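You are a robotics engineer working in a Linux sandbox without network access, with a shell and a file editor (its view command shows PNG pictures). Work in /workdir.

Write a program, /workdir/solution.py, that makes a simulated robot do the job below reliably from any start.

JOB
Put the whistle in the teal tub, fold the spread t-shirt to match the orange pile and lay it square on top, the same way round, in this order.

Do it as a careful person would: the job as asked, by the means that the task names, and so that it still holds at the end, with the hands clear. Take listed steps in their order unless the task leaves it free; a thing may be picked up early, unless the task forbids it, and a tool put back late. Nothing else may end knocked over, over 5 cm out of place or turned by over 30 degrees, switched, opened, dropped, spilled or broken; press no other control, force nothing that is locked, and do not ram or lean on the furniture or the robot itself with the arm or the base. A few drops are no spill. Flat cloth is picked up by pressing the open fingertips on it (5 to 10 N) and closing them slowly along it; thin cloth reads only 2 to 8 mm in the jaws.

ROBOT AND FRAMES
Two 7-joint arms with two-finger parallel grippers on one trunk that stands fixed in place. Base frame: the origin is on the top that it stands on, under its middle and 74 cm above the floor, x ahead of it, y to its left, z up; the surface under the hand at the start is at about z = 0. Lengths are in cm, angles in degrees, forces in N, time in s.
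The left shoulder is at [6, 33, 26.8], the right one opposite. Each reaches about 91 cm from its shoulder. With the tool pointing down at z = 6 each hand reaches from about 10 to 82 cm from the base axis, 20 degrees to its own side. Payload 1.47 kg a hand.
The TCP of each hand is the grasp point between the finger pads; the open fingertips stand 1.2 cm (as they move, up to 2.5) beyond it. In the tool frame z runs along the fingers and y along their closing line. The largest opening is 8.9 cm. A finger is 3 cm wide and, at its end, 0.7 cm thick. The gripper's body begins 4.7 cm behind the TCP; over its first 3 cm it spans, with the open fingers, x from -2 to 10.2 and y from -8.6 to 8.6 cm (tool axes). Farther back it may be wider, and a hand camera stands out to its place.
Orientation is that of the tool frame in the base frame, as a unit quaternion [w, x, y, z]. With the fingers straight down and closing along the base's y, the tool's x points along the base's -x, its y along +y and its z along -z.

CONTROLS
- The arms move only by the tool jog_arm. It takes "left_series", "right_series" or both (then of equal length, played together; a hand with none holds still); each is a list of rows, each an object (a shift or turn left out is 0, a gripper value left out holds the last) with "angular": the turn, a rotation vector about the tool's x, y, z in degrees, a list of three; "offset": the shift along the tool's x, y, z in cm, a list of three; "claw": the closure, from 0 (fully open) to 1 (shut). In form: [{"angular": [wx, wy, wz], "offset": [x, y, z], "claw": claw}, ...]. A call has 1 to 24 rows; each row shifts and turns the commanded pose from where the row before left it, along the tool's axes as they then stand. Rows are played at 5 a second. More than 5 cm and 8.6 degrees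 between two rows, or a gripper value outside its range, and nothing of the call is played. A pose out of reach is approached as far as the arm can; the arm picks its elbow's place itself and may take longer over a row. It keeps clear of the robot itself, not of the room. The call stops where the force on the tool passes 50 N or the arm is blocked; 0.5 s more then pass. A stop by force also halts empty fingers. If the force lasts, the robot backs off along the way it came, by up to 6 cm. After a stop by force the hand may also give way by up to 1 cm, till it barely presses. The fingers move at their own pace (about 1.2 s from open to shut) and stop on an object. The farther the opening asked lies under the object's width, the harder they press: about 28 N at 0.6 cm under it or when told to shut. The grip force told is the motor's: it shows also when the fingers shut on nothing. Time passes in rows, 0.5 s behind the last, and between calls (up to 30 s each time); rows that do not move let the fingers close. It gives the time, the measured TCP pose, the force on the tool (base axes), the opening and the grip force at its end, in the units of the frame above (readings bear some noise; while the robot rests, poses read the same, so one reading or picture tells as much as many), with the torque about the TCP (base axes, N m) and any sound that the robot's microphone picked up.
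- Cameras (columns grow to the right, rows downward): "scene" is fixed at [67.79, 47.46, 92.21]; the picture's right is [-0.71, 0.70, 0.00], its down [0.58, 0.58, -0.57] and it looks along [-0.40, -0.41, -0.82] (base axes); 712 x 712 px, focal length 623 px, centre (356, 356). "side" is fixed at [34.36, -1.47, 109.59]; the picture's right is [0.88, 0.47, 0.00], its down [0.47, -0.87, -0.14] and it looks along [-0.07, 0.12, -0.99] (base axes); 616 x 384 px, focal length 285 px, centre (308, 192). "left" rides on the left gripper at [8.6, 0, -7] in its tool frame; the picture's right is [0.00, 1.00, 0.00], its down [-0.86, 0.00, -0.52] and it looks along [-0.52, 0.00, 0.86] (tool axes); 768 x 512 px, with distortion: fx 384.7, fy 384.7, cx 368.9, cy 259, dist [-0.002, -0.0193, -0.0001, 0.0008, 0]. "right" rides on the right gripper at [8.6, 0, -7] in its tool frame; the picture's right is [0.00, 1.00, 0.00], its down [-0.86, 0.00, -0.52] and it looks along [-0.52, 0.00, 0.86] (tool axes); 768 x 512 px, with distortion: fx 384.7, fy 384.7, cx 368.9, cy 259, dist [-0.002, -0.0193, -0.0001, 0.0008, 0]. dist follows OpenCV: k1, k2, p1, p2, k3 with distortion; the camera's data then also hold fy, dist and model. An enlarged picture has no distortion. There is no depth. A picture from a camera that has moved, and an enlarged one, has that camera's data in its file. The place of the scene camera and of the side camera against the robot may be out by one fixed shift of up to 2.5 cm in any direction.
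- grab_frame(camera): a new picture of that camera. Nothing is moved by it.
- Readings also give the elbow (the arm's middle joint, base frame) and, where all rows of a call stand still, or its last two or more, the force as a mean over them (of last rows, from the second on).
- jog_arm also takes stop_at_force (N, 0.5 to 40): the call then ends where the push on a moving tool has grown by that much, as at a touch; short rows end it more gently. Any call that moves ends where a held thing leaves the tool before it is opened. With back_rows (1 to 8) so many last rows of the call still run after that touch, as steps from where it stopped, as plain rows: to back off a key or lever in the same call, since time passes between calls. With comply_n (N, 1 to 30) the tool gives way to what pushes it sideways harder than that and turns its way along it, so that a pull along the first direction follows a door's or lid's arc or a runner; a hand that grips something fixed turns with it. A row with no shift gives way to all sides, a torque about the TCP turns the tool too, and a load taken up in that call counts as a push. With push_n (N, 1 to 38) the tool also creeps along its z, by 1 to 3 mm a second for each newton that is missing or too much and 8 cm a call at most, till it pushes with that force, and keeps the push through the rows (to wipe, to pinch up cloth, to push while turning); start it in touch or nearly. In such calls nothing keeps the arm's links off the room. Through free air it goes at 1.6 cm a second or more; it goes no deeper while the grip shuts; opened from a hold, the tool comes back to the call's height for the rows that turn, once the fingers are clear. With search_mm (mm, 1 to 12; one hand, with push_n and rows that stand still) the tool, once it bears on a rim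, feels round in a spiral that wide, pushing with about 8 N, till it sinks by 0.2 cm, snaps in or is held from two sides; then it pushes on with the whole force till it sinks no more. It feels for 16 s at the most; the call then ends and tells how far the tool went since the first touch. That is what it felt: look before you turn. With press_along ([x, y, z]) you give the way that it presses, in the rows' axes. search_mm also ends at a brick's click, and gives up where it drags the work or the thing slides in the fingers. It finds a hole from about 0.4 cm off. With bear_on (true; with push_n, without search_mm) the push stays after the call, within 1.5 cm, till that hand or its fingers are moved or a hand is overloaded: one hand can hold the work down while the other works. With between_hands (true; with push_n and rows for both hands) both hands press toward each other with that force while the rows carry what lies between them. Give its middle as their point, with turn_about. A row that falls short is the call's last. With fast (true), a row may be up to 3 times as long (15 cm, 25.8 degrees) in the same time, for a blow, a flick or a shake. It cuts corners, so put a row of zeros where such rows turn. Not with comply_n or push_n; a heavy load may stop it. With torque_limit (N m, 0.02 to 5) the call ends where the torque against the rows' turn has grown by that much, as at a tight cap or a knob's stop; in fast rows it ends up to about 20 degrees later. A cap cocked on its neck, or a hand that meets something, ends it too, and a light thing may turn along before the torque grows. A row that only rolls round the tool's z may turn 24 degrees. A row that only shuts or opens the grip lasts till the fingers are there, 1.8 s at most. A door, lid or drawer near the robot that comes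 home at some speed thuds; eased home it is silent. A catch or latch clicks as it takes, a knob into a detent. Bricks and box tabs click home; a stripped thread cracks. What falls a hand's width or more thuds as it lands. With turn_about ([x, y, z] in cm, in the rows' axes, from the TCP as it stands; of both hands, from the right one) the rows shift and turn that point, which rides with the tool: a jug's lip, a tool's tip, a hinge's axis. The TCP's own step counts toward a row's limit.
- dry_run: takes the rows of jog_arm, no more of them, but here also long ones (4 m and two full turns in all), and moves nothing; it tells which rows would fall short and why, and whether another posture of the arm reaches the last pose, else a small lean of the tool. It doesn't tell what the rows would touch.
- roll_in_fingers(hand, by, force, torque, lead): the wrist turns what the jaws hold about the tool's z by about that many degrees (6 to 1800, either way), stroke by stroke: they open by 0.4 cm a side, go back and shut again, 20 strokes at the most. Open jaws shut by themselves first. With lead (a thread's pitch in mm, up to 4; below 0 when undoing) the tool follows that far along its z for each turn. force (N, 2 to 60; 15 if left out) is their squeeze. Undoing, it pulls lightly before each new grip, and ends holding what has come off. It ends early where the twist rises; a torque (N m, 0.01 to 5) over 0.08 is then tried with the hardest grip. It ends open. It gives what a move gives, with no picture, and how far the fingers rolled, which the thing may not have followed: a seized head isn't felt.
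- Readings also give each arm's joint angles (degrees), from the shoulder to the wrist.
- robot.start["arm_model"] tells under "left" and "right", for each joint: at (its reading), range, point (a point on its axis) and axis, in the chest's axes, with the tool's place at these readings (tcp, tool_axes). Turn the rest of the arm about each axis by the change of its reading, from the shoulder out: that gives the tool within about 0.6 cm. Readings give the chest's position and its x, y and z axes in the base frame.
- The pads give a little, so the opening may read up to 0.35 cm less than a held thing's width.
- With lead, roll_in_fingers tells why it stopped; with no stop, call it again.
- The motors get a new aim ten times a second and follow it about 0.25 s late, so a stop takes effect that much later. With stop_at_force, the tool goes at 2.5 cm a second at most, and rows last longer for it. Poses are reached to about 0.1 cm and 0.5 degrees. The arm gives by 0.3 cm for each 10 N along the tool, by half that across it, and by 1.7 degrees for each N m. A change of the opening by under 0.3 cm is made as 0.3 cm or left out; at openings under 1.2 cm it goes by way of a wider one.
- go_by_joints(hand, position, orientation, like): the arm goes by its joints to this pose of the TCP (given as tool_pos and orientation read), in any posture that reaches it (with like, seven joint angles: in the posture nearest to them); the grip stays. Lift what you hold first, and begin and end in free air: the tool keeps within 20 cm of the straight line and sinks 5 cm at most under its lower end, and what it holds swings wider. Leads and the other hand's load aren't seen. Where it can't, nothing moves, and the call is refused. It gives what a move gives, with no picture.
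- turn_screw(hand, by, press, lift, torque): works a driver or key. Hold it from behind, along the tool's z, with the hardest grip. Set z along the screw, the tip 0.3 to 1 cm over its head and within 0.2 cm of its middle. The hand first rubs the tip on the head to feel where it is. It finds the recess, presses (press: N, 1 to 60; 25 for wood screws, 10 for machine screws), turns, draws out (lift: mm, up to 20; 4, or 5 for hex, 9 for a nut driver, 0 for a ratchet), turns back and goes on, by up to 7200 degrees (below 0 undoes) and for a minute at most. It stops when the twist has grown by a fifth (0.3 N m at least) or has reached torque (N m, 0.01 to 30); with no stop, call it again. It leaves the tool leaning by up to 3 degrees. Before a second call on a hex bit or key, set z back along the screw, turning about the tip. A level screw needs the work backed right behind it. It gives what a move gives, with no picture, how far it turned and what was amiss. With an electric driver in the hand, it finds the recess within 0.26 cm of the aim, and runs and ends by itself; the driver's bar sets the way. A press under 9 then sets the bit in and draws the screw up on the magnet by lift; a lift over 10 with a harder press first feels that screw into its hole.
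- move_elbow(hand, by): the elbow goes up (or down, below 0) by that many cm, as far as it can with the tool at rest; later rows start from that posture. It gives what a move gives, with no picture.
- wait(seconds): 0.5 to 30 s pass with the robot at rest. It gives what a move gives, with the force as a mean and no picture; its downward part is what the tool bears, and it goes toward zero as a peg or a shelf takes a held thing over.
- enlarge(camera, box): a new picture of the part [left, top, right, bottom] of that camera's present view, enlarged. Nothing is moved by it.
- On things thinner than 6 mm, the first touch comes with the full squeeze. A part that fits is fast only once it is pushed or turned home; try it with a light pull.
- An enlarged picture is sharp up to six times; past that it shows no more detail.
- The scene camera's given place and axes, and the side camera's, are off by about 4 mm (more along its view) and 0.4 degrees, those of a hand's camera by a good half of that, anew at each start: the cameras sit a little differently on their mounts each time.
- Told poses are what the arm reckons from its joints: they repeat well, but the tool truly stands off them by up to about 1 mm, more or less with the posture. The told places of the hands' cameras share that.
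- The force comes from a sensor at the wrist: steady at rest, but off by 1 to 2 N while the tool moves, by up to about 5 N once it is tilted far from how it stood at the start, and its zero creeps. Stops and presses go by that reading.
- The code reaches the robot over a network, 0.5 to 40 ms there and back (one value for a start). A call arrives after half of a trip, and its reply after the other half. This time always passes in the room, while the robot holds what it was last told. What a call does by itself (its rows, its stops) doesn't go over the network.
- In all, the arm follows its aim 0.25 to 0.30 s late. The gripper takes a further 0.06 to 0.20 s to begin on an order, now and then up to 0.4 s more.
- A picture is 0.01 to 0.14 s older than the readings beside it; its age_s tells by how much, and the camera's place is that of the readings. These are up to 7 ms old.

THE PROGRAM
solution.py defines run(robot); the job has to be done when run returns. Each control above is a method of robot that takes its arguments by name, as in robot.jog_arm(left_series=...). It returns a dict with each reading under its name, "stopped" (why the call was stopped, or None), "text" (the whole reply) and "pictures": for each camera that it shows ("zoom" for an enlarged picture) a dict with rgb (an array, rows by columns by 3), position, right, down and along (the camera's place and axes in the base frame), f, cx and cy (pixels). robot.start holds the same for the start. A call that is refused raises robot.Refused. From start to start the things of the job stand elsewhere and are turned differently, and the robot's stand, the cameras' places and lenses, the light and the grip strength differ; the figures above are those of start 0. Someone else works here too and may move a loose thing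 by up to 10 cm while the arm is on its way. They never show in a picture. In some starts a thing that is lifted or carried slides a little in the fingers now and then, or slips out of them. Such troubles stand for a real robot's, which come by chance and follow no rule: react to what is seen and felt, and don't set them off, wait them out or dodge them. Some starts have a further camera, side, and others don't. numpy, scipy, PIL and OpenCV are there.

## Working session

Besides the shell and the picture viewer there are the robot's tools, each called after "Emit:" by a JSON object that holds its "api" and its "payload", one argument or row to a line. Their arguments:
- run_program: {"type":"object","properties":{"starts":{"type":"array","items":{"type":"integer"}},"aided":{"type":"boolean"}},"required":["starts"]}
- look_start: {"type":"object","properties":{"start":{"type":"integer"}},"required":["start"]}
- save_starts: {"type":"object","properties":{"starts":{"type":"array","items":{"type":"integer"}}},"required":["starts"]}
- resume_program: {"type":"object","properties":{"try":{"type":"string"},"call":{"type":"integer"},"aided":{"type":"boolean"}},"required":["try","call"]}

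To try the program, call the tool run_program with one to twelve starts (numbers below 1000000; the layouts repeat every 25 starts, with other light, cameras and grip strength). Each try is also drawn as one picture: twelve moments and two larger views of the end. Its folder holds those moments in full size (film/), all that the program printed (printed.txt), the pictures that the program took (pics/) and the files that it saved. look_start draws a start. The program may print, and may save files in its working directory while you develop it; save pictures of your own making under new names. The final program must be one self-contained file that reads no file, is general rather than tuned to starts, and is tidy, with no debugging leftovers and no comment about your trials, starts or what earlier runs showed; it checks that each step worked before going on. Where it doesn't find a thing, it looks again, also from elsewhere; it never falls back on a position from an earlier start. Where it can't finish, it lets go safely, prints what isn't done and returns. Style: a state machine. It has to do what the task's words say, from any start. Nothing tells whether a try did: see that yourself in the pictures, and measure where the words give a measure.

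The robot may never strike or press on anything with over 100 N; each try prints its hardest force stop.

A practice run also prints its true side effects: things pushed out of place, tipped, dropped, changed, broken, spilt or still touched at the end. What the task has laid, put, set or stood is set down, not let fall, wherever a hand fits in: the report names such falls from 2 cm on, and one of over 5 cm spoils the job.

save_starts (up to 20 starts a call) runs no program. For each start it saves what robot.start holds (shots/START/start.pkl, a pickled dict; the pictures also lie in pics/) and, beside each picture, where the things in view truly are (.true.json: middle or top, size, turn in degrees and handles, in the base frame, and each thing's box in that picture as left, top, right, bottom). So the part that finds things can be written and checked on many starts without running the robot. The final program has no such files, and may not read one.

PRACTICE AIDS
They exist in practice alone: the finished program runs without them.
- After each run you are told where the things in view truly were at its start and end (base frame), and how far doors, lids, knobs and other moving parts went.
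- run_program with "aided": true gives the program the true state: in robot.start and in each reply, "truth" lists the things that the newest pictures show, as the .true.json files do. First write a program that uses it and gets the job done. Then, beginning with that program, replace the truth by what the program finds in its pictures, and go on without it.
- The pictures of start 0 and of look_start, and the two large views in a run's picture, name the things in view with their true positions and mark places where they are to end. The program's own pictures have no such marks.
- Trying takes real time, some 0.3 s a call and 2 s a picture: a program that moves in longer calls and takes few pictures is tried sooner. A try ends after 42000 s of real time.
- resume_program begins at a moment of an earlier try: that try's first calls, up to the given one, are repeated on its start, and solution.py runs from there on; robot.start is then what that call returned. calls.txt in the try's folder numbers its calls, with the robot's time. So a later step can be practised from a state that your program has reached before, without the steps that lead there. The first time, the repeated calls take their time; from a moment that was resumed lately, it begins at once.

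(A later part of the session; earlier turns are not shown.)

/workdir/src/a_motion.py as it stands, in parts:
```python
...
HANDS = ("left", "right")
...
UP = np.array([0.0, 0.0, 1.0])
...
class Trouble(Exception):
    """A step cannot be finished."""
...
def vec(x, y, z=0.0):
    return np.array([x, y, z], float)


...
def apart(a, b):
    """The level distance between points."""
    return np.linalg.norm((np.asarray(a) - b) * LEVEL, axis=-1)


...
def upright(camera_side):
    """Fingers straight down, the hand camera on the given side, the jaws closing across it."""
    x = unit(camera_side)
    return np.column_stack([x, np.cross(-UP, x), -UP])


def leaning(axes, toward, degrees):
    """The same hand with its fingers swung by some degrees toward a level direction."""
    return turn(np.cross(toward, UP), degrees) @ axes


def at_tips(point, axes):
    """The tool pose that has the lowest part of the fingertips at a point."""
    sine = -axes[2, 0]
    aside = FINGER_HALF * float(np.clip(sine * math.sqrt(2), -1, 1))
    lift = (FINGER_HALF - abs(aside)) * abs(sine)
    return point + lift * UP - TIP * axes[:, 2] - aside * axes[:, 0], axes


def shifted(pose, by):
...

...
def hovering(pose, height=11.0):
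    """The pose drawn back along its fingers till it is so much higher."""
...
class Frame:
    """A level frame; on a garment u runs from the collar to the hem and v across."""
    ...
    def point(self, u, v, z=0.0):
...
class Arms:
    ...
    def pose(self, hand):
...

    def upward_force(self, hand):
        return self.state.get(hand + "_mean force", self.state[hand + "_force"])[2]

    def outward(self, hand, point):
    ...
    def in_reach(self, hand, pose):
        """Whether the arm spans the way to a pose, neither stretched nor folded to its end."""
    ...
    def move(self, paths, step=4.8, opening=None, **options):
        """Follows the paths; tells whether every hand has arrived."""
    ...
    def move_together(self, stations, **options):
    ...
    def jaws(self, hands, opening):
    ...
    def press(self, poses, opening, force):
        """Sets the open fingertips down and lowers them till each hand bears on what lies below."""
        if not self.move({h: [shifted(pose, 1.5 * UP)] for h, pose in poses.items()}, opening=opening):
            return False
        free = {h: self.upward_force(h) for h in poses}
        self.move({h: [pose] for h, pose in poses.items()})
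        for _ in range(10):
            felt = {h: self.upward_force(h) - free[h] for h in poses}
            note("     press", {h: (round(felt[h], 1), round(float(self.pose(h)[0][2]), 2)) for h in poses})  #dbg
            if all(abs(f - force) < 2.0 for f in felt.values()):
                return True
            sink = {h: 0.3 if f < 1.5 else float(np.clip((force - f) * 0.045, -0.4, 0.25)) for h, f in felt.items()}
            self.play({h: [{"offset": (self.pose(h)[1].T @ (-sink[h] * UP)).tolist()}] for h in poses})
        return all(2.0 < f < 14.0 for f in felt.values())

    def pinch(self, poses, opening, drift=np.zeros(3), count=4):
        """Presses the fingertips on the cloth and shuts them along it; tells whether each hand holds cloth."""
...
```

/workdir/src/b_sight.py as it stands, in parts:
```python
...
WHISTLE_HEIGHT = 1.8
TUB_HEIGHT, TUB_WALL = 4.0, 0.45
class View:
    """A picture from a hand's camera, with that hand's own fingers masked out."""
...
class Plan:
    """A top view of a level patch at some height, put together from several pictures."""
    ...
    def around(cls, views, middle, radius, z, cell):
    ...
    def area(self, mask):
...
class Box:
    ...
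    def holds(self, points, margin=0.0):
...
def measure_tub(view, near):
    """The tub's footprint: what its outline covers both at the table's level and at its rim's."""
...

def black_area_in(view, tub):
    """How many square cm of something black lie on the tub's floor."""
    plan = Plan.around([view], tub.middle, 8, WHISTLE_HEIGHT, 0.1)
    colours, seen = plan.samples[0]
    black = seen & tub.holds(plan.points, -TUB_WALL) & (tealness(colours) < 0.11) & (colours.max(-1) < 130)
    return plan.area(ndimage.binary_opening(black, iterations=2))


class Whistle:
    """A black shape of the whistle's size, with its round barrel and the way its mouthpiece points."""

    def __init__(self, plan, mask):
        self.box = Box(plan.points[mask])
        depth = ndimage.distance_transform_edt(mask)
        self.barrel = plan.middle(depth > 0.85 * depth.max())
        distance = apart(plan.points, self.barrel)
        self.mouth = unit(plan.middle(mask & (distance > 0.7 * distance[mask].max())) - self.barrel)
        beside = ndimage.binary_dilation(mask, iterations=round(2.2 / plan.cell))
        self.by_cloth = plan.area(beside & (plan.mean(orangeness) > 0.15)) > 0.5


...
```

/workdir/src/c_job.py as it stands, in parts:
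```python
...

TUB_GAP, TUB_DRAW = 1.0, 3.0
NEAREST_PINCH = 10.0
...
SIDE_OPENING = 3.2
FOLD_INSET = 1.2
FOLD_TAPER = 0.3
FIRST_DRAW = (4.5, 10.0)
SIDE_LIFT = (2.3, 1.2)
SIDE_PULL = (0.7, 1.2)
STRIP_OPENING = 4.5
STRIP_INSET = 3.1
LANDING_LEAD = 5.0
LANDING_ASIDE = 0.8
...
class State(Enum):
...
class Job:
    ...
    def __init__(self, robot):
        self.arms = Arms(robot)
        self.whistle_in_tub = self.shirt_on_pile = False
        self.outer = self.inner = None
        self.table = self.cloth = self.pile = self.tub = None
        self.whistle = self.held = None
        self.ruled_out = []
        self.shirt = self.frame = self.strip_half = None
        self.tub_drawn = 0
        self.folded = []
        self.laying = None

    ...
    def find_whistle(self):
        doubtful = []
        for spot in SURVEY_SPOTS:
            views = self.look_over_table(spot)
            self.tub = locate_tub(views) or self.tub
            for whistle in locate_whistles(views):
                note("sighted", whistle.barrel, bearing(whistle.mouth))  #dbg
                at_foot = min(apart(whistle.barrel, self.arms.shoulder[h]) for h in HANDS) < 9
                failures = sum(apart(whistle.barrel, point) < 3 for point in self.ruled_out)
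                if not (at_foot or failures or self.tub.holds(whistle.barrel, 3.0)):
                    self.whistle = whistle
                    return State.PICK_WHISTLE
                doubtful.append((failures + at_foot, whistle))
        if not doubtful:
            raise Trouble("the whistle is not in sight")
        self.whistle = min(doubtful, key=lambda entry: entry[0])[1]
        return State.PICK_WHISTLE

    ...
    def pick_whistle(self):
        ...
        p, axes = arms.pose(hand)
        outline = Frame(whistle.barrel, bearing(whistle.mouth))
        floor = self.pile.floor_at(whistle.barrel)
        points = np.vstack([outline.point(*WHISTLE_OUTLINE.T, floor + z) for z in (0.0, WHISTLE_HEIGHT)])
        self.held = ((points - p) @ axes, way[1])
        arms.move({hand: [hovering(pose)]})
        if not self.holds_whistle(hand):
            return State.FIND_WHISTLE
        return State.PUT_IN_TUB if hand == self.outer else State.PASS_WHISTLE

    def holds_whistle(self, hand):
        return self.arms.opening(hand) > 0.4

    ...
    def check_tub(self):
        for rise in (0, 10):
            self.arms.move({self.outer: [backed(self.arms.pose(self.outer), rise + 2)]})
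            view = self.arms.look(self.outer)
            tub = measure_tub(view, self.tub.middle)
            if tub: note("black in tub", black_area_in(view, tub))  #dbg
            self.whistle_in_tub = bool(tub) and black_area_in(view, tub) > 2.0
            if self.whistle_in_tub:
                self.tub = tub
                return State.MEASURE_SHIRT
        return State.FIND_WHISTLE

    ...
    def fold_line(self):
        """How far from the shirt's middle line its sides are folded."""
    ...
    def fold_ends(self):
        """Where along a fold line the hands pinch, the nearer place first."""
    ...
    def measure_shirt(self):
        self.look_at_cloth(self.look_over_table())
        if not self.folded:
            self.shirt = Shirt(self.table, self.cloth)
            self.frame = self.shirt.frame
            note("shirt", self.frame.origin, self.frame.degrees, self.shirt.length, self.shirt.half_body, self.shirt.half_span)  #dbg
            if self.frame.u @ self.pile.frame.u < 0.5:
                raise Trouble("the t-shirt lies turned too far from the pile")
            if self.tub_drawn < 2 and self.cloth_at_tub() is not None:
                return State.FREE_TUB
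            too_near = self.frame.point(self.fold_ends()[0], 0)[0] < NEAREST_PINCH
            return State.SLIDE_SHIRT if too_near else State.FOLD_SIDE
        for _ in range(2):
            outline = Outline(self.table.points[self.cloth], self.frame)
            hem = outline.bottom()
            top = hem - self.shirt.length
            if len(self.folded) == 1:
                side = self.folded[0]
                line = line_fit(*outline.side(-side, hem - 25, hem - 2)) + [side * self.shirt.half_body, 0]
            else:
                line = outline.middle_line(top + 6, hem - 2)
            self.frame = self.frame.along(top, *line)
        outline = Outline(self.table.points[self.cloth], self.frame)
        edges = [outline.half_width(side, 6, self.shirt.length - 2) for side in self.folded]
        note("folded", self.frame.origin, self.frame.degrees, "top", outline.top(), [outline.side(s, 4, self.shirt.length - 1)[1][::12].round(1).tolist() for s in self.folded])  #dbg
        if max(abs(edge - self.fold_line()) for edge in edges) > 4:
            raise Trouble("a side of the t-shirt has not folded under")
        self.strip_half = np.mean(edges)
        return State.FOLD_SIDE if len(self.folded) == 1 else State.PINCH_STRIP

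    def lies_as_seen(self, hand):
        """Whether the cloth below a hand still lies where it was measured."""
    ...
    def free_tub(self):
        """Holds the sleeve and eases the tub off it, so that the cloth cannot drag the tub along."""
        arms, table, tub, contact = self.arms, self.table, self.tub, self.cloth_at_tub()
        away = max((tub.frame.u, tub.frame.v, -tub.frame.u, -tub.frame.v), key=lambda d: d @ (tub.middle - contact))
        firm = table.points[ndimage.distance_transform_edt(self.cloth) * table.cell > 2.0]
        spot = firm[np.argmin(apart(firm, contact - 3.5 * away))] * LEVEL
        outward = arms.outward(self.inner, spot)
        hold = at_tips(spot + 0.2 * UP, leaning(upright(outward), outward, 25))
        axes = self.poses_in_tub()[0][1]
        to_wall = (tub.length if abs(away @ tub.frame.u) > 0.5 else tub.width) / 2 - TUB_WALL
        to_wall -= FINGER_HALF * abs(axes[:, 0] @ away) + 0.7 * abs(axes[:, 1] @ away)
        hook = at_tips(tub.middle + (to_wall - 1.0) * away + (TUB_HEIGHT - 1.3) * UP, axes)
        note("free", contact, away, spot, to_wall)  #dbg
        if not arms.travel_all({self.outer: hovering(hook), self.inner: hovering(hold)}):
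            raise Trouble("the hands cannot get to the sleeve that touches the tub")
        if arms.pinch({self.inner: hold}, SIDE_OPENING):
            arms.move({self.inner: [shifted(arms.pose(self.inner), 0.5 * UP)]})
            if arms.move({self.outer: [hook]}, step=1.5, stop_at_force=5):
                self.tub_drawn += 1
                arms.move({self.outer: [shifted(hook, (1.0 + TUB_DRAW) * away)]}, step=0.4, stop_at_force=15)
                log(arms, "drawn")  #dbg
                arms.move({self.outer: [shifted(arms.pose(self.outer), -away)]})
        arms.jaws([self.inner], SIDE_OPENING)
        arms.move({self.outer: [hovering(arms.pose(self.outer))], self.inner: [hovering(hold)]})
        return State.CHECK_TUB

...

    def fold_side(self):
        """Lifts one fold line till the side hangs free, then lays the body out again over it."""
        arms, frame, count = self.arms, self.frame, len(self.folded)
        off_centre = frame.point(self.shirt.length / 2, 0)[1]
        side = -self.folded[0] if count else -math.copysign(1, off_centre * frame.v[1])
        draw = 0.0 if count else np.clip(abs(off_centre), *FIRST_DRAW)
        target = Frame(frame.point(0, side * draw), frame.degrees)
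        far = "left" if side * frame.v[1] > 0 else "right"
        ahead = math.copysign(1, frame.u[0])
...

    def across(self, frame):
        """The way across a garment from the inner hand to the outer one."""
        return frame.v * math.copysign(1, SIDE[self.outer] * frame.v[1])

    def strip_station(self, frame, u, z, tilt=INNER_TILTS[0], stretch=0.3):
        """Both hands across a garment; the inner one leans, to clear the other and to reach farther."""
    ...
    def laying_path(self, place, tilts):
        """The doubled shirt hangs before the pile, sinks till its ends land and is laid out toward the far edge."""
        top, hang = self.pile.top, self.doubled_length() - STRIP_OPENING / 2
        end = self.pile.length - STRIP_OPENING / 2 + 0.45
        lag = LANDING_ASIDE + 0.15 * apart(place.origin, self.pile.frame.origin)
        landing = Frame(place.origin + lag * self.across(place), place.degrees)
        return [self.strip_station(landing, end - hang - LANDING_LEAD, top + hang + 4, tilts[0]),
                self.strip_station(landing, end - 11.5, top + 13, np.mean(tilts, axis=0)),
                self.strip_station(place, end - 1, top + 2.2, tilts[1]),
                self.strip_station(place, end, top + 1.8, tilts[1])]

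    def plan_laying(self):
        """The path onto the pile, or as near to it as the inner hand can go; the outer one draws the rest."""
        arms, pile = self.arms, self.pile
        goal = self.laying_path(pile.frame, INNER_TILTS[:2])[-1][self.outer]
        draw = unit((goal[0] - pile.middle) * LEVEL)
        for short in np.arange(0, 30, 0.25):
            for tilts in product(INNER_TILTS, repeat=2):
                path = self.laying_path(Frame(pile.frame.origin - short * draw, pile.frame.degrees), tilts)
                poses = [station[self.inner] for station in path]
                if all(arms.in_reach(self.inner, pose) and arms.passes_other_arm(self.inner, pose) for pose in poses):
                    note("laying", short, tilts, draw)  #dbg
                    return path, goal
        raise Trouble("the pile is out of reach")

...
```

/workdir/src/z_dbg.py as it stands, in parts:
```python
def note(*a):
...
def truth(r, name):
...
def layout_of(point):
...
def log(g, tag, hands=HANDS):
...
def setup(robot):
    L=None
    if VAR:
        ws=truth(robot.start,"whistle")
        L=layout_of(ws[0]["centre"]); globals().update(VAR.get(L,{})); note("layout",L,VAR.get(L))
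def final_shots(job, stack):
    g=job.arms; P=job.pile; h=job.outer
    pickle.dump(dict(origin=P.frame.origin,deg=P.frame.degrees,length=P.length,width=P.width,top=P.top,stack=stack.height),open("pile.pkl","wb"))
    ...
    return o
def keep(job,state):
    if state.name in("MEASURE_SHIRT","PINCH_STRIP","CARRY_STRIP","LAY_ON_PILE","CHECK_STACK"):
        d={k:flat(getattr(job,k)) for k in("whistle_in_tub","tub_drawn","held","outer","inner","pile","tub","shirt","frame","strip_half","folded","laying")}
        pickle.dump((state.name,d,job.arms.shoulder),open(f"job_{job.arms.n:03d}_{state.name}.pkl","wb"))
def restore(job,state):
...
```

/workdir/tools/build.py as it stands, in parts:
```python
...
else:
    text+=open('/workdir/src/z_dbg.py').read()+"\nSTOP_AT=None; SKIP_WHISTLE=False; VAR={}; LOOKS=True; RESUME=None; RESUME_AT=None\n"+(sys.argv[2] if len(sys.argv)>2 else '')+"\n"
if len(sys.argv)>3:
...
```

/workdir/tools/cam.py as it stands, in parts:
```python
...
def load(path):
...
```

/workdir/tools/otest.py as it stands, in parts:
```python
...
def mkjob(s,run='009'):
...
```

View /workdir/view/a.png

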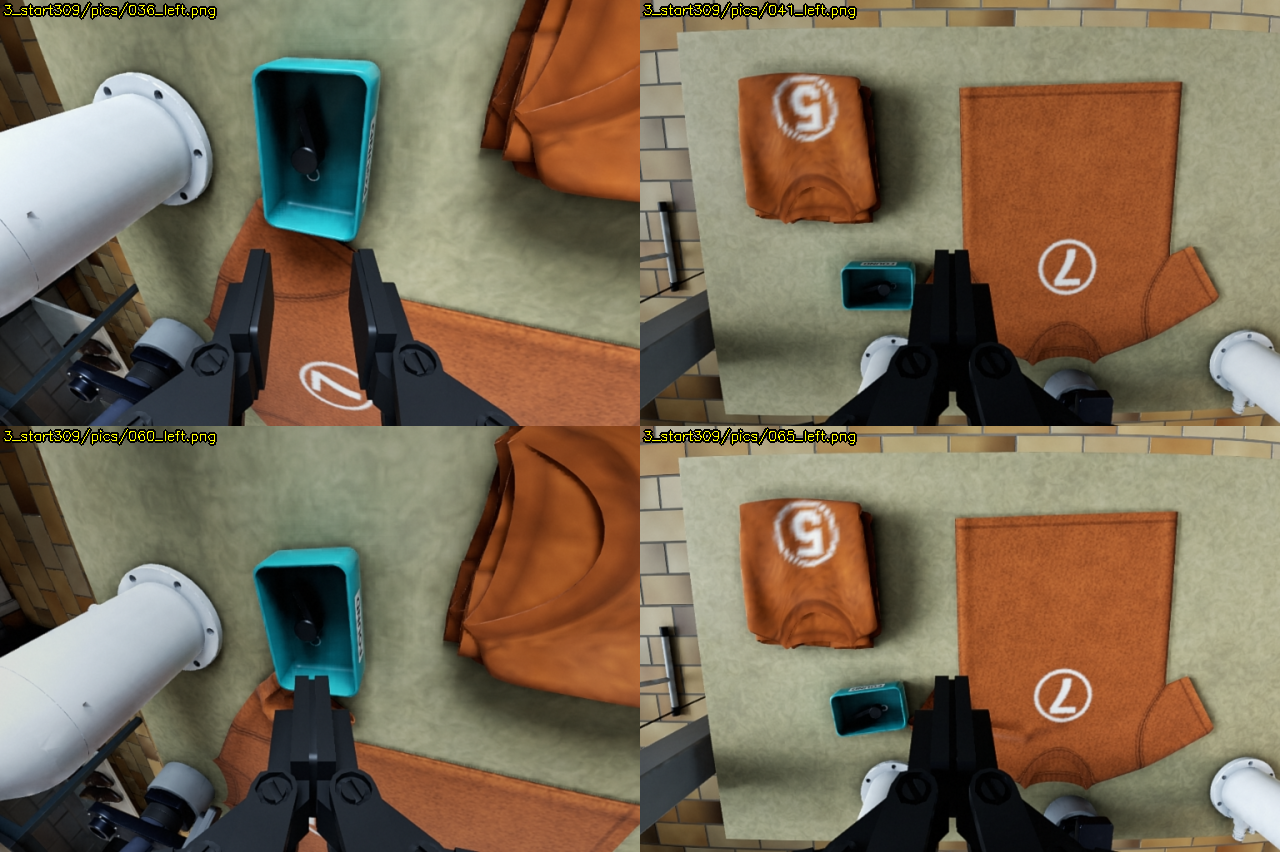

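```bash
cd /workdir; python3 - <<'E'
p='src/b_sight.py'; s=open(p).read()
old=s[s.index("def black_area_in"):s.index("class Whistle:")]
s=s.replace(old,'''def black_area_in(view, tub):
    """How many square cm on the tub's floor are dark and much less teal than the rest of it."""
    plan = Plan.around([view], tub.middle, 8, WHISTLE_HEIGHT, 0.1)
    colours, seen = plan.samples[0]
    colours = cv2.GaussianBlur(colours, (0, 0), 1.5)
    floor = seen & tub.holds(plan.points, -TUB_WALL)
    greyness = (colours[..., 0] + 1) / (colours[..., 1:].min(-1) + 6)
    level = np.median(greyness[floor])
    black = floor & (greyness > level + 0.25 * (1 - level)) & (colours.max(-1) < 130)
    return plan.area(ndimage.binary_opening(black, iterations=3))


''')
open(p,'w').write(s)

p='src/a_motion.py'; s=open(p).read()
s=s.replace('''    def upward_force(self, hand):
        return self.state.get(hand + "_mean force", self.state[hand + "_force"])[2]
''','''    def force(self, hand):
        return np.array(self.state.get(hand + "_mean force", self.state[hand + "_force"]), float)
''').replace("self.upward_force(h)","self.force(h)[2]")
open(p,'w').write(s)

p='src/c_job.py'; s=open(p).read()
s=s.replace("black_area_in(view, tub) > 2.0","black_area_in(view, tub) > 1.5")
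s=s.replace("FOLD_INSET = 1.2\nFOLD_TAPER = 0.3\n","FOLD_INSET = 1.4\nFOLD_TAPER = 0.25\n").replace("TUB_GAP, TUB_DRAW = 1.0, 3.0","TUB_GAP, TUB_DRAW = 0.9, 2.6")
s=s.replace("STRIP_INSET = 3.1\n","STRIP_INSET = 3.0\nLANDING_DRAG = 0.0\nLEAST_SHORT = 0.0\n")
# whistle fallback
s=s.replace('''        if not doubtful:
            raise Trouble("the whistle is not in sight")
''','''        if not doubtful and self.released_in_tub:
            self.whistle_in_tub = True
            return State.MEASURE_SHIRT
        if not doubtful:
            raise Trouble("the whistle is not in sight")
''')
s=s.replace('''            return State.PUT_IN_TUB
        return State.CHECK_TUB
''','''            return State.PUT_IN_TUB
        self.released_in_tub = True
        return State.CHECK_TUB
''')
s=s.replace("        self.whistle_in_tub = self.shirt_on_pile = False\n","        self.released_in_tub = self.whistle_in_tub = self.shirt_on_pile = False\n")
# tug
old=s[s.index("        if arms.pinch({self.inner: hold}, SIDE_OPENING):"):s.index("        arms.jaws([self.inner], SIDE_OPENING)\n        arms.move({self.outer: [hovering(arms.pose(self.outer))]")]
s=s.replace(old,'''        held = arms.pinch({self.inner: hold}, SIDE_OPENING)
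        rest = shifted(arms.pose(self.inner), 0.5 * UP)
        if held and arms.move({self.inner: [rest]}) and arms.move({self.outer: [hook]}, step=1.5, stop_at_force=5):
            self.tub_drawn += 1
            slack = arms.force(self.inner)
            arms.move({self.outer: [shifted(hook, (1.0 + TUB_DRAW) * away)]}, step=0.4, stop_at_force=15)
            for tug in np.arange(0.7, 5.0, 0.7):
                log(arms, "drawn")  #dbg
                if not 2.0 < (arms.force(self.inner) - slack) @ away < 20.0:
                    break
                arms.move({self.inner: [shifted(rest, -tug * away)]})
            arms.move({self.outer: [shifted(arms.pose(self.outer), -away)], self.inner: [rest]}, step=1.0)
''')
# side fold with lean
old=s[s.index("    def fold_side(self):"):s.index("    def across(self, frame):")]
s=s.replace(old,'''    def fold_stations(self, side, far, target, lean):
        """Where the hands go for a side fold: down to the pinch, through the swing, and away."""
        ahead = math.copysign(1, self.frame.u[0])

        def station(place, v, z, stretch=0.0):
            poses = {}
            for h in HANDS:
                to_hem = ahead if h == far else -ahead
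                tips = place.point(self.fold_ends()[h == far] + to_hem * stretch, side * (v + to_hem * FOLD_TAPER), z)
                poses[h] = at_tips(tips, leaning(upright(ahead * place.u), ahead * place.u, lean * (h == far)))
            return poses
        bite = self.fold_line() - SIDE_OPENING / 2
        lift = self.shirt.half_span - bite - SIDE_OPENING + SIDE_LIFT[len(self.folded)]
        end = bite + SIDE_PULL[len(self.folded)]
        approach = [station(self.frame, self.fold_line(), z) for z in (14, 3, 0.2)]
        swing = [station(self.frame, bite - 1.5, 3, 0.2), station(target, end - lift + 1, lift, 0.2),
                 station(target, end - 1, 1.8, 0.2), station(target, end, 1.3, 0.2)]
        return approach, swing, [station(target, end + 0.7, z) for z in (4, 14)]

    def fold_side(self):
        """Lifts one fold line till the side hangs free, then lays the body out again over it."""
        arms, frame = self.arms, self.frame
        off_centre = frame.point(self.shirt.length / 2, 0)[1]
        side = -self.folded[0] if self.folded else -math.copysign(1, off_centre * frame.v[1])
        draw = 0.0 if self.folded else np.clip(abs(off_centre), *FIRST_DRAW)
        target = Frame(frame.point(0, side * draw), frame.degrees)
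        far = "left" if side * frame.v[1] > 0 else "right"
        for lean in (0, 8, 16, 24, 32):
            approach, swing, away = self.fold_stations(side, far, target, lean)
            if all(arms.in_reach(far, station[far]) for station in approach + swing):
                break
        else:
            raise Trouble("the t-shirt is out of reach")
        note("fold lean", lean)  #dbg
        if not arms.move_together(approach[:1], opening=SIDE_OPENING) or not self.lies_as_seen(far):
            return State.MEASURE_SHIRT
        arms.move_together(approach[1:2])
        if not arms.pinch(approach[2], SIDE_OPENING, -side * frame.v * (SIDE_OPENING / 2 - 0.2)):
            arms.jaws(HANDS, SIDE_OPENING)
            return State.MEASURE_SHIRT
        log(arms, "side pinch")  #dbg
        if not arms.move_together(swing, step=3.0):
            arms.move_together(swing[2:], step=3.0)
        log(arms, "side laid")  #dbg
        arms.jaws(HANDS, 2.0)
        arms.move_together(away)
        self.frame = target
        self.folded.append(side)
        return State.MEASURE_SHIRT

''')
s=s.replace("for edge in edges) > 4:","for edge in edges) > 3:")
# landing variants
s=s.replace('''        landing = Frame(place.origin + lag * self.across(place), place.degrees)
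''','''        drag = max(0.0, LANDING_DRAG - apart(place.origin, self.pile.frame.origin))
        landing = Frame(place.point(-drag, 0) + lag * self.across(place), place.degrees)
''').replace("self.strip_station(place, end - 1, top + 2.2, tilts[1])","self.strip_station(place, end - 1 - drag, top + 2.2, tilts[1])").replace("np.arange(0, 30, 0.25)","np.arange(LEAST_SHORT, 30, 0.25)")
open(p,'w').write(s)
p='src/z_dbg.py'; s=open(p).read()
s=s.replace('''    if VAR:
        ws=truth(robot.start,"whistle")
        L=layout_of(ws[0]["centre"]); globals().update(VAR.get(L,{})); note("layout",L,VAR.get(L))
''','').replace('''def keep(job,state):
''','''def keep(job,state):
    if VAR and job.whistle is not None:
        L=layout_of(job.whistle.barrel); v=VAR.get(L,{}); note("layout",L,v); globals().update(v); globals()["VAR"]={}
''').replace('("whistle_in_tub",','("released_in_tub","whistle_in_tub",')
open(p,'w').write(s)
E
python3 tools/build.py dbg 'A={"LANDING_DRAG":4.0}; B={"LEAST_SHORT":6.0}; VAR={1:A,13:A,6:A,12:A,9:A,23:A,14:B,18:B,19:B,21:B,24:B}'
cat > /tmp/t6.py <<'E'
exec(open('/workdir/tools/otest.py').read().split("if __name__")[0])
for s in (312,306,308):
    j,f=mkjob(s,'013')
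    for side,far in((1,'left'),(-1,'right')):
        for lean in (0,8,16):
            a,sw,aw=j.fold_stations(side,far,Frame(j.frame.point(0,-4.5),j.frame.degrees),lean)
            print(s,side,lean,[j.arms.in_reach(far,x[far]) for x in a+sw],sw[1][far][0].round(1),a[2][far][0].round(1),a[2][HANDS[far=='left']][0].round(1))
    j.strip_half=9.4; LANDING_DRAG=4; j.plan_laying()
for s,n in((316,'036_right'),(316,'038_right'),(309,'036_left')):
    v=View(load(f'/workdir/runs/013_start{s}/pics/{n}.png'),3.0); t=measure_tub(v,vec(39.6,-58) if s==316 else vec(22,35)); print(black_area_in(v,t))
E
python3 /tmp/t6.py
```

```text
1265 lines
312 1 0 [True, True, True, True, False, True, True] [ 61.8 -11.2  21.8] [60.4 12.4  2.7] [16.9  9.8  2.7]
312 1 8 [True, True, True, True, True, True, True] [ 61.7 -11.2  21.9] [60.4 12.4  2.9] [16.9  9.8  2.7]
312 1 16 [True, True, True, True, True, True, True] [ 61.7 -11.2  22.1] [60.3 12.4  3. ] [16.9  9.8  2.7]
312 -1 0 [True, True, True, True, False, True, True] [60.8  8.2 21.8] [61.4 -6.4  2.7] [17.8 -8.1  2.7]
312 -1 8 [True, True, True, True, True, True, True] [60.8  8.2 21.9] [61.3 -6.4  2.9] [17.8 -8.1  2.7]
312 -1 16 [True, True, True, True, True, True, True] [60.7  8.2 22.1] [61.2 -6.4  3. ] [17.8 -8.1  2.7]
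laying 0.0 ((40, 0), (58, 20)) [0.83, 0.57, 0.0]
306 1 0 [True, True, True, True, False, True, True] [ 55.2 -17.   21.8] [53.4  6.6  2.7] [10.4  3.2  2.7]
306 1 8 [True, True, True, True, True, True, True] [ 55.1 -17.   22. ] [53.3  6.6  2.9] [10.4  3.2  2.7]
306 1 16 [True, True, True, True, True, True, True] [ 55.1 -17.   22.1] [53.2  6.6  3. ] [10.4  3.2  2.7]
306 -1 0 [True, True, True, True, True, True, True] [53.8  2.6 21.8] [ 54.7 -12.    2.7] [ 11.6 -14.5   2.7]
306 -1 8 [True, True, True, True, True, True, True] [53.8  2.6 22. ] [ 54.6 -12.    2.9] [ 11.6 -14.5   2.7]
306 -1 16 [True, True, True, True, True, True, True] [53.7  2.6 22.1] [ 54.5 -12.    3. ] [ 11.6 -14.5   2.7]
laying 0.0 ((40, 0), (58, 20)) [0.83, 0.56, 0.0]
308 1 0 [True, True, True, True, False, True, True] [ 56.5 -18.8  21.6] [54.1  4.6  2.7] [11.4 -0.   2.7]
308 1 8 [True, True, True, True, False, True, True] [ 56.5 -18.8  21.8] [54.   4.6  2.9] [11.4 -0.   2.7]
308 1 16 [True, True, True, True, True, True, True] [ 56.4 -18.8  22. ] [53.9  4.6  3. ] [11.4 -0.   2.7]
308 -1 0 [True, True, True, True, True, True, True] [54.7  0.4 21.6] [ 55.9 -14.1   2.7] [ 13.1 -17.7   2.7]
308 -1 8 [True, True, True, True, True, True, True] [54.6  0.4 21.8] [ 55.8 -14.1   2.9] [ 13.1 -17.7   2.7]
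308 -1 16 [True, True, True, True, True, True, True] [54.5  0.4 22. ] [ 55.7 -14.1   3. ] [ 13.1 -17.7   2.7]
laying 0.0 ((40, 0), (40, 0)) [0.83, 0.56, 0.0]
5.410000000000001
5.070000000000001
6.110000000000001
```

Emit:
{"api": "run_program", "payload": {
  "starts": [416,409,412,401,413,406,423,414,418,419,421,424]
}}

```text
start 416: the program ran to its end; ended at 159 s after 110 calls; force stops 0; side effects: none; picture: runs/014_start416/film.png
truly, at the start (base frame, cm): whistle middle [37.8, 27.3, 0.9], turned -135.0 degrees; teal tub top [39.6, -58.1, 0.4], turned -77.0 degrees; orange t-shirt middle [31.4, -6.7, 0.2], its own corners (two of the hem, then the upper outer ends) [[5.2, 11.1, 0.2], [5.7, -25.3, 0.3], [44.5, -33.9, 0.3], [43.7, 21.0, 0.3]], the middle of its top edge [53.8, -6.3, 0.2], 100% lying open; teal tub middle [39.6, -58.1, 2.0], turned -77.0 degrees; folded orange t-shirt middle [14.5, -55.3, 3.1], turned -89.0 degrees; folded orange t-shirt middle [15.3, -54.8, 1.0], turned -91.0 degrees
truly, at the end (base frame, cm): whistle middle [40.0, -58.7, 1.3], turned 117.0 degrees; teal tub top [39.6, -58.1, 0.4], turned -77.0 degrees; orange t-shirt middle [13.5, -54.0, 5.2], its own corners (two of the hem, then the upper outer ends) [[24.4, -48.7, 5.0], [25.5, -60.0, 5.0], [17.5, -48.0, 5.5], [19.2, -58.8, 4.9]], the middle of its top edge [25.7, -53.6, 4.5], 28% lying open; folded orange t-shirt middle [14.4, -55.3, 3.1], turned -89.0 degrees; folded orange t-shirt middle [15.3, -54.8, 1.0], turned -91.0 degrees; teal tub middle [39.6, -58.1, 2.0], turned -77.0 degrees

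start 409: the program ran to its end; ended at 169 s after 120 calls; force stops 0; side effects: none; picture: runs/014_start409/film.png
truly, at the start (base frame, cm): whistle middle [31.8, -31.1, 0.9], turned 133.0 degrees; teal tub top [22.6, 34.9, 0.4], turned 90.0 degrees; orange t-shirt middle [30.0, 2.1, 0.2], its own corners (two of the hem, then the upper outer ends) [[56.4, -15.5, 0.2], [55.5, 21.0, 0.3], [16.7, 29.1, 0.9], [18.0, -25.7, 0.3]], the middle of its top edge [7.6, 1.5, 0.2], 100% lying open; folded orange t-shirt middle [45.5, 45.3, 3.1], turned 91.0 degrees; folded orange t-shirt middle [44.7, 44.8, 1.0], turned 89.0 degrees; teal tub middle [22.6, 34.9, 2.0], turned 90.0 degrees
truly, at the end (base frame, cm): whistle middle [23.3, 39.0, 1.3], turned -78.0 degrees; teal tub top [22.7, 37.8, 0.4], turned 97.0 degrees; orange t-shirt middle [46.0, 45.4, 5.5], its own corners (two of the hem, then the upper outer ends) [[35.6, 40.2, 4.9], [34.0, 51.4, 4.6], [42.3, 42.5, 5.8], [40.6, 40.5, 6.7]], the middle of its top edge [33.9, 46.6, 3.9], 27% lying open; folded orange t-shirt middle [46.1, 45.2, 3.1], turned 90.0 degrees; folded orange t-shirt middle [44.7, 44.8, 1.0], turned 89.0 degrees; teal tub middle [22.7, 37.8, 2.0], turned 97.0 degrees

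start 412: the program ran to its end; ended at 175 s after 119 calls; force stops 0; side effects: none; picture: runs/014_start412/film.png
truly, at the start (base frame, cm): whistle middle [19.2, -30.1, 0.9], turned -56.0 degrees; teal tub top [19.5, 38.6, 0.4], turned 107.0 degrees; orange t-shirt middle [36.8, 1.6, 0.2], its own corners (two of the hem, then the upper outer ends) [[63.7, -15.3, 0.2], [61.8, 21.2, 0.3], [22.8, 28.4, 0.3], [25.5, -26.4, 0.3]], the middle of its top edge [14.4, 0.5, 0.2], 100% lying open; folded orange t-shirt middle [45.5, 45.3, 3.1], turned 91.0 degrees; folded orange t-shirt middle [44.7, 44.8, 1.0], turned 89.0 degrees; teal tub middle [19.5, 38.6, 2.0], turned 107.0 degrees
truly, at the end (base frame, cm): whistle middle [18.8, 37.8, 1.3], turned 108.0 degrees; teal tub top [19.4, 38.6, 0.4], turned 107.0 degrees; orange t-shirt middle [45.8, 45.9, 5.4], its own corners (two of the hem, then the upper outer ends) [[33.9, 40.9, 4.6], [34.8, 51.3, 5.1], [39.7, 41.0, 5.5], [40.5, 44.6, 5.9]], the middle of its top edge [33.6, 46.4, 4.3], 27% lying open; folded orange t-shirt middle [45.6, 45.3, 3.1], turned 91.0 degrees; folded orange t-shirt middle [44.7, 44.8, 1.0], turned 89.0 degrees; teal tub middle [19.4, 38.6, 2.0], turned 107.0 degrees

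start 401: the program ran to its end; ended at 140 s after 100 calls; force stops 0; side effects: none; picture: runs/014_start401/film.png
truly, at the start (base frame, cm): whistle middle [28.8, -39.4, 0.9], turned -95.0 degrees; teal tub top [23.4, 35.2, 0.4], turned 95.0 degrees; orange t-shirt middle [36.6, -8.7, 0.2], its own corners (two of the hem, then the upper outer ends) [[63.7, -25.2, 0.2], [61.3, 11.2, 0.3], [22.1, 17.9, 0.3], [25.8, -36.9, 0.3]], the middle of its top edge [14.2, -10.1, 0.2], 100% lying open; folded orange t-shirt middle [45.5, 35.3, 3.1], turned 91.0 degrees; folded orange t-shirt middle [44.7, 34.8, 1.0], turned 89.0 degrees; teal tub middle [23.4, 35.2, 2.0], turned 95.0 degrees
truly, at the end (base frame, cm): whistle middle [22.6, 34.9, 1.3], turned 4.0 degrees; teal tub top [23.4, 35.2, 0.4], turned 95.0 degrees; orange t-shirt middle [45.8, 34.8, 5.4], its own corners (two of the hem, then the upper outer ends) [[34.6, 26.1, 4.9], [34.5, 38.2, 5.0], [39.9, 37.9, 5.9], [41.0, 36.8, 5.7]], the middle of its top edge [34.0, 34.2, 4.4], 28% lying open; folded orange t-shirt middle [45.6, 35.3, 3.1], turned 91.0 degrees; folded orange t-shirt middle [44.7, 34.8, 1.0], turned 89.0 degrees; teal tub middle [23.4, 35.2, 2.0], turned 95.0 degrees

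start 413: the program ran to its end; ended at 147 s after 99 calls; force stops 0; side effects: none; picture: runs/014_start413/film.png
truly, at the start (base frame, cm): whistle middle [36.5, -38.6, 0.9], turned -19.0 degrees; teal tub top [22.0, 32.2, 0.4], turned 85.0 degrees; orange t-shirt middle [35.4, -7.3, 0.2], its own corners (two of the hem, then the upper outer ends) [[61.9, -24.8, 0.2], [60.8, 11.7, 0.3], [21.9, 19.7, 0.3], [23.5, -35.1, 0.3]], the middle of its top edge [13.0, -8.0, 0.2], 100% lying open; folded orange t-shirt middle [45.5, 35.3, 3.1], turned 91.0 degrees; folded orange t-shirt middle [44.7, 34.8, 1.0], turned 89.0 degrees; teal tub middle [22.0, 32.2, 2.0], turned 85.0 degrees
truly, at the end (base frame, cm): whistle middle [20.0, 32.1, 2.8], turned 13.0 degrees; teal tub top [21.4, 32.2, 0.4], turned 85.0 degrees; orange t-shirt middle [45.7, 35.0, 5.3], its own corners (two of the hem, then the upper outer ends) [[34.2, 27.6, 4.7], [34.8, 37.9, 5.0], [40.2, 34.0, 4.6], [39.5, 39.6, 5.5]], the middle of its top edge [33.4, 34.6, 4.4], 28% lying open; folded orange t-shirt middle [45.5, 35.3, 3.1], turned 91.0 degrees; folded orange t-shirt middle [44.7, 34.8, 1.0], turned 89.0 degrees; teal tub middle [21.4, 32.2, 2.0], turned 85.0 degrees

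start 406: the program ran to its end; ended at 189 s after 134 calls; force stops 0; side effects: none; picture: runs/014_start406/film.png
truly, at the start (base frame, cm): whistle middle [40.4, -38.8, 0.9], turned -112.0 degrees; teal tub top [18.1, 48.2, 0.4], turned 126.0 degrees; orange t-shirt middle [30.1, -4.0, 0.2], its own corners (two of the hem, then the upper outer ends) [[57.3, -20.4, 0.2], [54.7, 16.0, 0.3], [15.5, 22.5, 0.3], [19.4, -32.2, 0.3]], the middle of its top edge [7.8, -5.5, 0.2], 100% lying open; folded orange t-shirt middle [45.5, 45.3, 3.1], turned 91.0 degrees; folded orange t-shirt middle [44.7, 44.8, 1.0], turned 89.0 degrees
truly, at the end (base frame, cm): whistle middle [18.0, 48.5, 1.3], turned -115.0 degrees; teal tub top [18.2, 48.4, 0.4], turned 125.0 degrees; orange t-shirt middle [46.2, 44.9, 5.4], its own corners (two of the hem, then the upper outer ends) [[34.5, 37.6, 5.0], [33.4, 50.4, 4.6], [42.7, 42.6, 4.6], [39.7, 46.1, 5.4]], the middle of its top edge [34.6, 45.2, 4.9], 28% lying open; folded orange t-shirt middle [45.5, 45.3, 3.1], turned 91.0 degrees; folded orange t-shirt middle [44.7, 44.8, 1.0], turned 89.0 degrees; teal tub middle [18.2, 48.4, 2.0], turned 125.0 degrees

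start 423: the program ran to its end; ended at 151 s after 105 calls; force stops 0; side effects: none; picture: runs/014_start423/film.png
truly, at the start (base frame, cm): whistle middle [26.8, -28.4, 0.9], turned -151.0 degrees; teal tub top [18.2, 58.1, 0.4], turned 99.0 degrees; orange t-shirt middle [36.1, 11.1, 0.2], its own corners (two of the hem, then the upper outer ends) [[64.2, -3.8, 0.2], [59.6, 32.4, 0.3], [20.1, 36.7, 0.3], [27.0, -17.7, 0.3]], the middle of its top edge [13.9, 8.3, 0.2], 100% lying open; folded orange t-shirt middle [45.5, 55.3, 3.1], turned 91.0 degrees; folded orange t-shirt middle [44.7, 54.8, 1.0], turned 89.0 degrees; teal tub middle [18.2, 58.1, 2.0], turned 99.0 degrees
truly, at the end (base frame, cm): whistle middle [17.9, 59.7, 1.3], turned -69.0 degrees; teal tub top [18.2, 58.1, 0.4], turned 99.0 degrees; orange t-shirt middle [45.8, 54.9, 5.4], its own corners (two of the hem, then the upper outer ends) [[34.9, 48.9, 4.6], [33.8, 61.2, 4.8], [40.9, 48.9, 5.5], [40.1, 55.5, 5.7]], the middle of its top edge [33.7, 55.7, 4.2], 27% lying open; folded orange t-shirt middle [45.6, 55.3, 3.1], turned 91.0 degrees; folded orange t-shirt middle [44.7, 54.8, 1.0], turned 89.0 degrees; teal tub middle [18.2, 58.1, 2.0], turned 99.0 degrees

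start 414: the program ran to its end; ended at 144 s after 99 calls; force stops 0; side effects: none; picture: runs/014_start414/film.png
truly, at the start (base frame, cm): whistle middle [30.9, -31.8, 0.9], turned -123.0 degrees; teal tub top [15.4, 46.4, 0.4], turned 102.0 degrees; orange t-shirt middle [32.8, -0.4, 0.2], its own corners (two of the hem, then the upper outer ends) [[59.8, -17.0, 0.2], [57.6, 19.4, 0.3], [18.5, 26.3, 0.3], [21.8, -28.5, 0.3]], the middle of its top edge [10.4, -1.7, 0.2], 100% lying open; folded orange t-shirt middle [45.5, 45.3, 3.1], turned 91.0 degrees; folded orange t-shirt middle [44.7, 44.8, 1.0], turned 89.0 degrees; teal tub middle [15.4, 46.4, 2.0], turned 102.0 degrees
truly, at the end (base frame, cm): whistle middle [15.3, 45.8, 1.3], turned 105.0 degrees; teal tub top [15.4, 46.4, 0.4], turned 102.0 degrees; orange t-shirt middle [46.1, 44.7, 5.4], its own corners (two of the hem, then the upper outer ends) [[34.6, 37.1, 4.6], [35.1, 48.0, 5.1], [40.6, 42.1, 4.9], [39.3, 46.4, 5.1]], the middle of its top edge [34.1, 44.1, 4.5], 28% lying open; folded orange t-shirt middle [45.6, 45.3, 3.1], turned 91.0 degrees; folded orange t-shirt middle [44.7, 44.8, 1.0], turned 89.0 degrees; teal tub middle [15.4, 46.4, 2.0], turned 102.0 degrees

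start 418: the program ran to its end; ended at 145 s after 102 calls; force stops 0; side effects: none; picture: runs/014_start418/film.png
truly, at the start (base frame, cm): whistle middle [32.4, -18.5, 0.9], turned -122.0 degrees; teal tub top [15.7, 46.0, 0.4], turned 105.0 degrees; orange t-shirt middle [35.1, 9.0, 0.2], its own corners (two of the hem, then the upper outer ends) [[62.8, -6.5, 0.2], [59.1, 29.8, 0.3], [19.7, 35.0, 0.3], [25.3, -19.6, 0.3]], the middle of its top edge [12.8, 6.7, 0.2], 100% lying open; folded orange t-shirt middle [45.5, 55.3, 3.1], turned 91.0 degrees; folded orange t-shirt middle [44.7, 54.8, 1.0], turned 89.0 degrees; teal tub middle [15.7, 46.0, 2.0], turned 105.0 degrees
truly, at the end (base frame, cm): whistle middle [15.5, 45.1, 1.3], turned 109.0 degrees; teal tub top [15.7, 46.0, 0.4], turned 105.0 degrees; orange t-shirt middle [45.7, 54.8, 5.4], its own corners (two of the hem, then the upper outer ends) [[33.9, 47.5, 4.8], [34.6, 57.8, 5.5], [39.5, 51.4, 5.9], [40.0, 53.5, 6.0]], the middle of its top edge [33.9, 54.8, 4.7], 28% lying open; folded orange t-shirt middle [45.6, 55.3, 3.1], turned 91.0 degrees; folded orange t-shirt middle [44.7, 54.8, 1.0], turned 89.0 degrees; teal tub middle [15.7, 46.0, 2.0], turned 105.0 degrees

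start 419: the program ran to its end; ended at 172 s after 121 calls; force stops 0; side effects: none; picture: runs/014_start419/film.png
truly, at the start (base frame, cm): whistle middle [48.3, -39.6, 0.9], turned 171.0 degrees; teal tub top [21.4, 48.5, 0.4], turned 70.0 degrees; orange t-shirt middle [33.4, -0.8, 0.2], its own corners (two of the hem, then the upper outer ends) [[58.9, -19.7, 0.2], [59.8, 16.8, 0.3], [21.4, 27.0, 0.3], [20.0, -27.9, 0.3]], the middle of its top edge [11.0, -0.2, 0.2], 100% lying open; folded orange t-shirt middle [45.5, 45.3, 3.1], turned 91.0 degrees; folded orange t-shirt middle [44.7, 44.8, 1.0], turned 89.0 degrees; teal tub middle [21.4, 48.5, 2.0], turned 70.0 degrees
truly, at the end (base frame, cm): whistle middle [21.0, 49.1, 1.3], turned -110.0 degrees; teal tub top [21.6, 48.6, 0.4], turned 70.0 degrees; orange t-shirt middle [45.7, 44.9, 5.3], its own corners (two of the hem, then the upper outer ends) [[34.9, 36.2, 4.8], [34.6, 48.7, 5.0], [40.4, 44.3, 5.9], [39.2, 48.3, 5.5]], the middle of its top edge [33.6, 45.0, 4.2], 29% lying open; folded orange t-shirt middle [45.6, 45.3, 3.1], turned 91.0 degrees; folded orange t-shirt middle [44.7, 44.8, 1.0], turned 89.0 degrees; teal tub middle [21.6, 48.6, 2.0], turned 70.0 degrees

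start 421: the program ran to its end; ended at 140 s after 99 calls; force stops 0; side effects: none; picture: runs/014_start421/film.png
truly, at the start (base frame, cm): whistle middle [47.5, -23.7, 0.9], turned -59.0 degrees; teal tub top [13.5, 49.6, 0.4], turned 120.0 degrees; orange t-shirt middle [34.6, 6.7, 0.2], its own corners (two of the hem, then the upper outer ends) [[62.1, -9.1, 0.2], [58.8, 27.2, 0.3], [19.5, 32.9, 0.3], [24.5, -21.8, 0.3]], the middle of its top edge [12.3, 4.7, 0.2], 100% lying open; folded orange t-shirt middle [45.5, 55.3, 3.1], turned 91.0 degrees; folded orange t-shirt middle [44.7, 54.8, 1.0], turned 89.0 degrees; teal tub middle [13.5, 49.6, 2.0], turned 120.0 degrees
truly, at the end (base frame, cm): whistle middle [13.7, 48.5, 1.3], turned 124.0 degrees; teal tub top [13.5, 49.6, 0.4], turned 120.0 degrees; orange t-shirt middle [45.2, 55.4, 5.3], its own corners (two of the hem, then the upper outer ends) [[34.4, 50.2, 4.7], [34.8, 60.3, 4.9], [38.1, 53.5, 5.6], [39.4, 55.2, 6.0]], the middle of its top edge [33.7, 56.2, 4.2], 29% lying open; folded orange t-shirt middle [45.5, 55.3, 3.1], turned 91.0 degrees; folded orange t-shirt middle [44.7, 54.8, 1.0], turned 89.0 degrees; teal tub middle [13.5, 49.6, 2.0], turned 120.0 degrees

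start 424: the program ran to its end; ended at 165 s after 117 calls; force stops 0; side effects: none; picture: runs/014_start424/film.png
truly, at the start (base frame, cm): whistle middle [11.9, -18.5, 0.9], turned -73.0 degrees; teal tub top [13.7, 54.1, 0.4], turned 60.0 degrees; orange t-shirt middle [33.6, 9.0, 0.2], its own corners (two of the hem, then the upper outer ends) [[58.7, -10.3, 0.2], [60.3, 26.1, 0.3], [22.1, 37.0, 0.3], [19.7, -17.8, 0.3]], the middle of its top edge [11.2, 10.0, 0.2], 100% lying open; folded orange t-shirt middle [45.5, 55.3, 3.1], turned 91.0 degrees; folded orange t-shirt middle [44.7, 54.8, 1.0], turned 89.0 degrees; teal tub middle [13.7, 54.1, 2.0], turned 60.0 degrees
truly, at the end (base frame, cm): whistle middle [13.8, 53.5, 1.3], turned 74.0 degrees; teal tub top [13.8, 54.2, 0.4], turned 60.0 degrees; orange t-shirt middle [45.5, 55.0, 5.4], its own corners (two of the hem, then the upper outer ends) [[33.8, 49.0, 4.8], [33.9, 61.5, 4.8], [39.7, 50.9, 5.8], [41.3, 56.2, 6.1]], the middle of its top edge [33.6, 55.1, 4.5], 28% lying open; folded orange t-shirt middle [45.6, 55.3, 3.1], turned 91.0 degrees; folded orange t-shirt middle [44.7, 54.8, 1.0], turned 89.0 degrees; teal tub middle [13.8, 54.2, 2.0], turned 60.0 degrees
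```

```bash
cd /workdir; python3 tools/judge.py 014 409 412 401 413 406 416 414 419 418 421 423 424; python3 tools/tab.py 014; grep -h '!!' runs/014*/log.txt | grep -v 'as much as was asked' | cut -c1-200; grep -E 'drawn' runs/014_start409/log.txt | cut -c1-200
```

```text
014_start401 first + w [18.3 19.2 19.5] jaws ['0.75', '0.73'] short 0.0 len 1.4 in 1.67 out -0.35 sum 1.3 ["layout 1 {'LANDING_DRAG': 4.0}"]
014_start406 first + w [19.4 19.3 19.4] jaws ['0.72', '0.65'] short 0.0 len 1.4 in 2.31 out -0.18 sum 2.1 ["layout 6 {'LANDING_DRAG': 4.0}"]
014_start409 first - w [19.1 18.8 18.7] jaws ['0.77', '0.65'] short 0.0 len 1.6 in 0.3 out 0.19 sum 0.5 ["layout 9 {'LANDING_DRAG': 4.0}"]
014_start412 first - w [18.3 18.5 18.7] jaws ['0.85', '0.67'] short 0.0 len 1.9 in -0.61 out 1.5 sum 0.9 ["layout 12 {'LANDING_DRAG': 4.0}"]
014_start413 first + w [17.9 18.9 18.7] jaws ['0.76', '0.64'] short 0.0 len 1.8 in 1.16 out -0.14 sum 1.0 ["layout 13 {'LANDING_DRAG': 4.0}"]
014_start414 first + w [19.1 19.1 19.3] jaws ['0.71', '0.65'] short 6.0 len 1.4 in 1.4 out -0.03 sum 1.4 ["layout 14 {'LEAST_SHORT': 6.0}"]
014_start416 first - w [18.8 18.7 20.1] jaws ['0.63', '0.67'] short 18.25 len 2.5 in 1.9 out -1.22 sum 0.7 ['layout 16 {}']
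014_start418 first - w [18.4 19.  19.1] jaws ['0.72', '0.64'] short 7.5 len 1.5 in 1.53 out 0.11 sum 1.6 ["layout 18 {'LEAST_SHORT': 6.0}"]
014_start419 first + w [17.7 18.6 18.7] jaws ['0.7', '0.62'] short 6.0 len 1.6 in 1.95 out 0.16 sum 2.1 ["layout 19 {'LEAST_SHORT': 6.0}"]
014_start421 first - w [18.4 18.8 18.8] jaws ['0.72', '0.64'] short 7.75 len 1.1 in 1.13 out 1.55 sum 2.7 ["layout 21 {'LEAST_SHORT': 6.0}"]
014_start423 first - w [18.  18.5 18.9] jaws ['0.75', '0.68'] short 7.5 len 1.9 in 1.45 out 0.27 sum 1.7 ["layout 23 {'LANDING_DRAG': 4.0}"]
014_start424 first - w [18.6 18.9 19.5] jaws ['0.73', '0.55'] short 7.75 len 1.4 in 0.84 out 0.13 sum 1.0 ["layout 24 {'LEAST_SHORT': 6.0}"]
!! miss 0.7
!! refused right [38.0, -23.0, 45.0] [0.93, 0.0, 0.37] [0.37, 0.0, -0.93]
!! miss 2.02
!! refused right [35.1, -12.5, 14.3] [0.38, -0.6, 0.71] [0.38, -0.6, -0.71]
!! miss 0.76
!! miss 0.73
!! None ['left hand out of reach, approached as far as the arm can: row 1 (row 1: the arm would meet the other arm; short by 3.3 cm and 0.0 degrees)']
!! miss 13.77
!! refused right [14.0, -39.0, 18.5] [-0.01, 0.68, -0.73] [0.01, -0.73, -0.68]
!! miss 0.82
!! refused left [38.0, 23.0, 45.0] [0.93, 0.0, 0.37] [0.37, 0.0, -0.93]
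!! miss 0.78
!! miss 3.32
!! miss 1.02
!! miss 0.75
[46] drawn t=65.3 real=1966 l [22.8,41.7,5.5] F[-1.4,-11.3,5.9] w0.0 J[18,-27,-46,167,-29,56,-30] | r [19.0,25.4,3.4] F[1.4,9.3,1.4] w0.32 J[53,34,20,117,-55,8,43]
[47] drawn t=66.1 real=2024 l [22.9,42.0,5.4] F[-0.3,-0.7,0.0] w0.0 J[18,-27,-47,167,-30,56,-30] | r [19.1,24.0,3.3] F[-0.1,-0.1,1.1] w0.32 J[52,33,21,119,-55,9,42]
```

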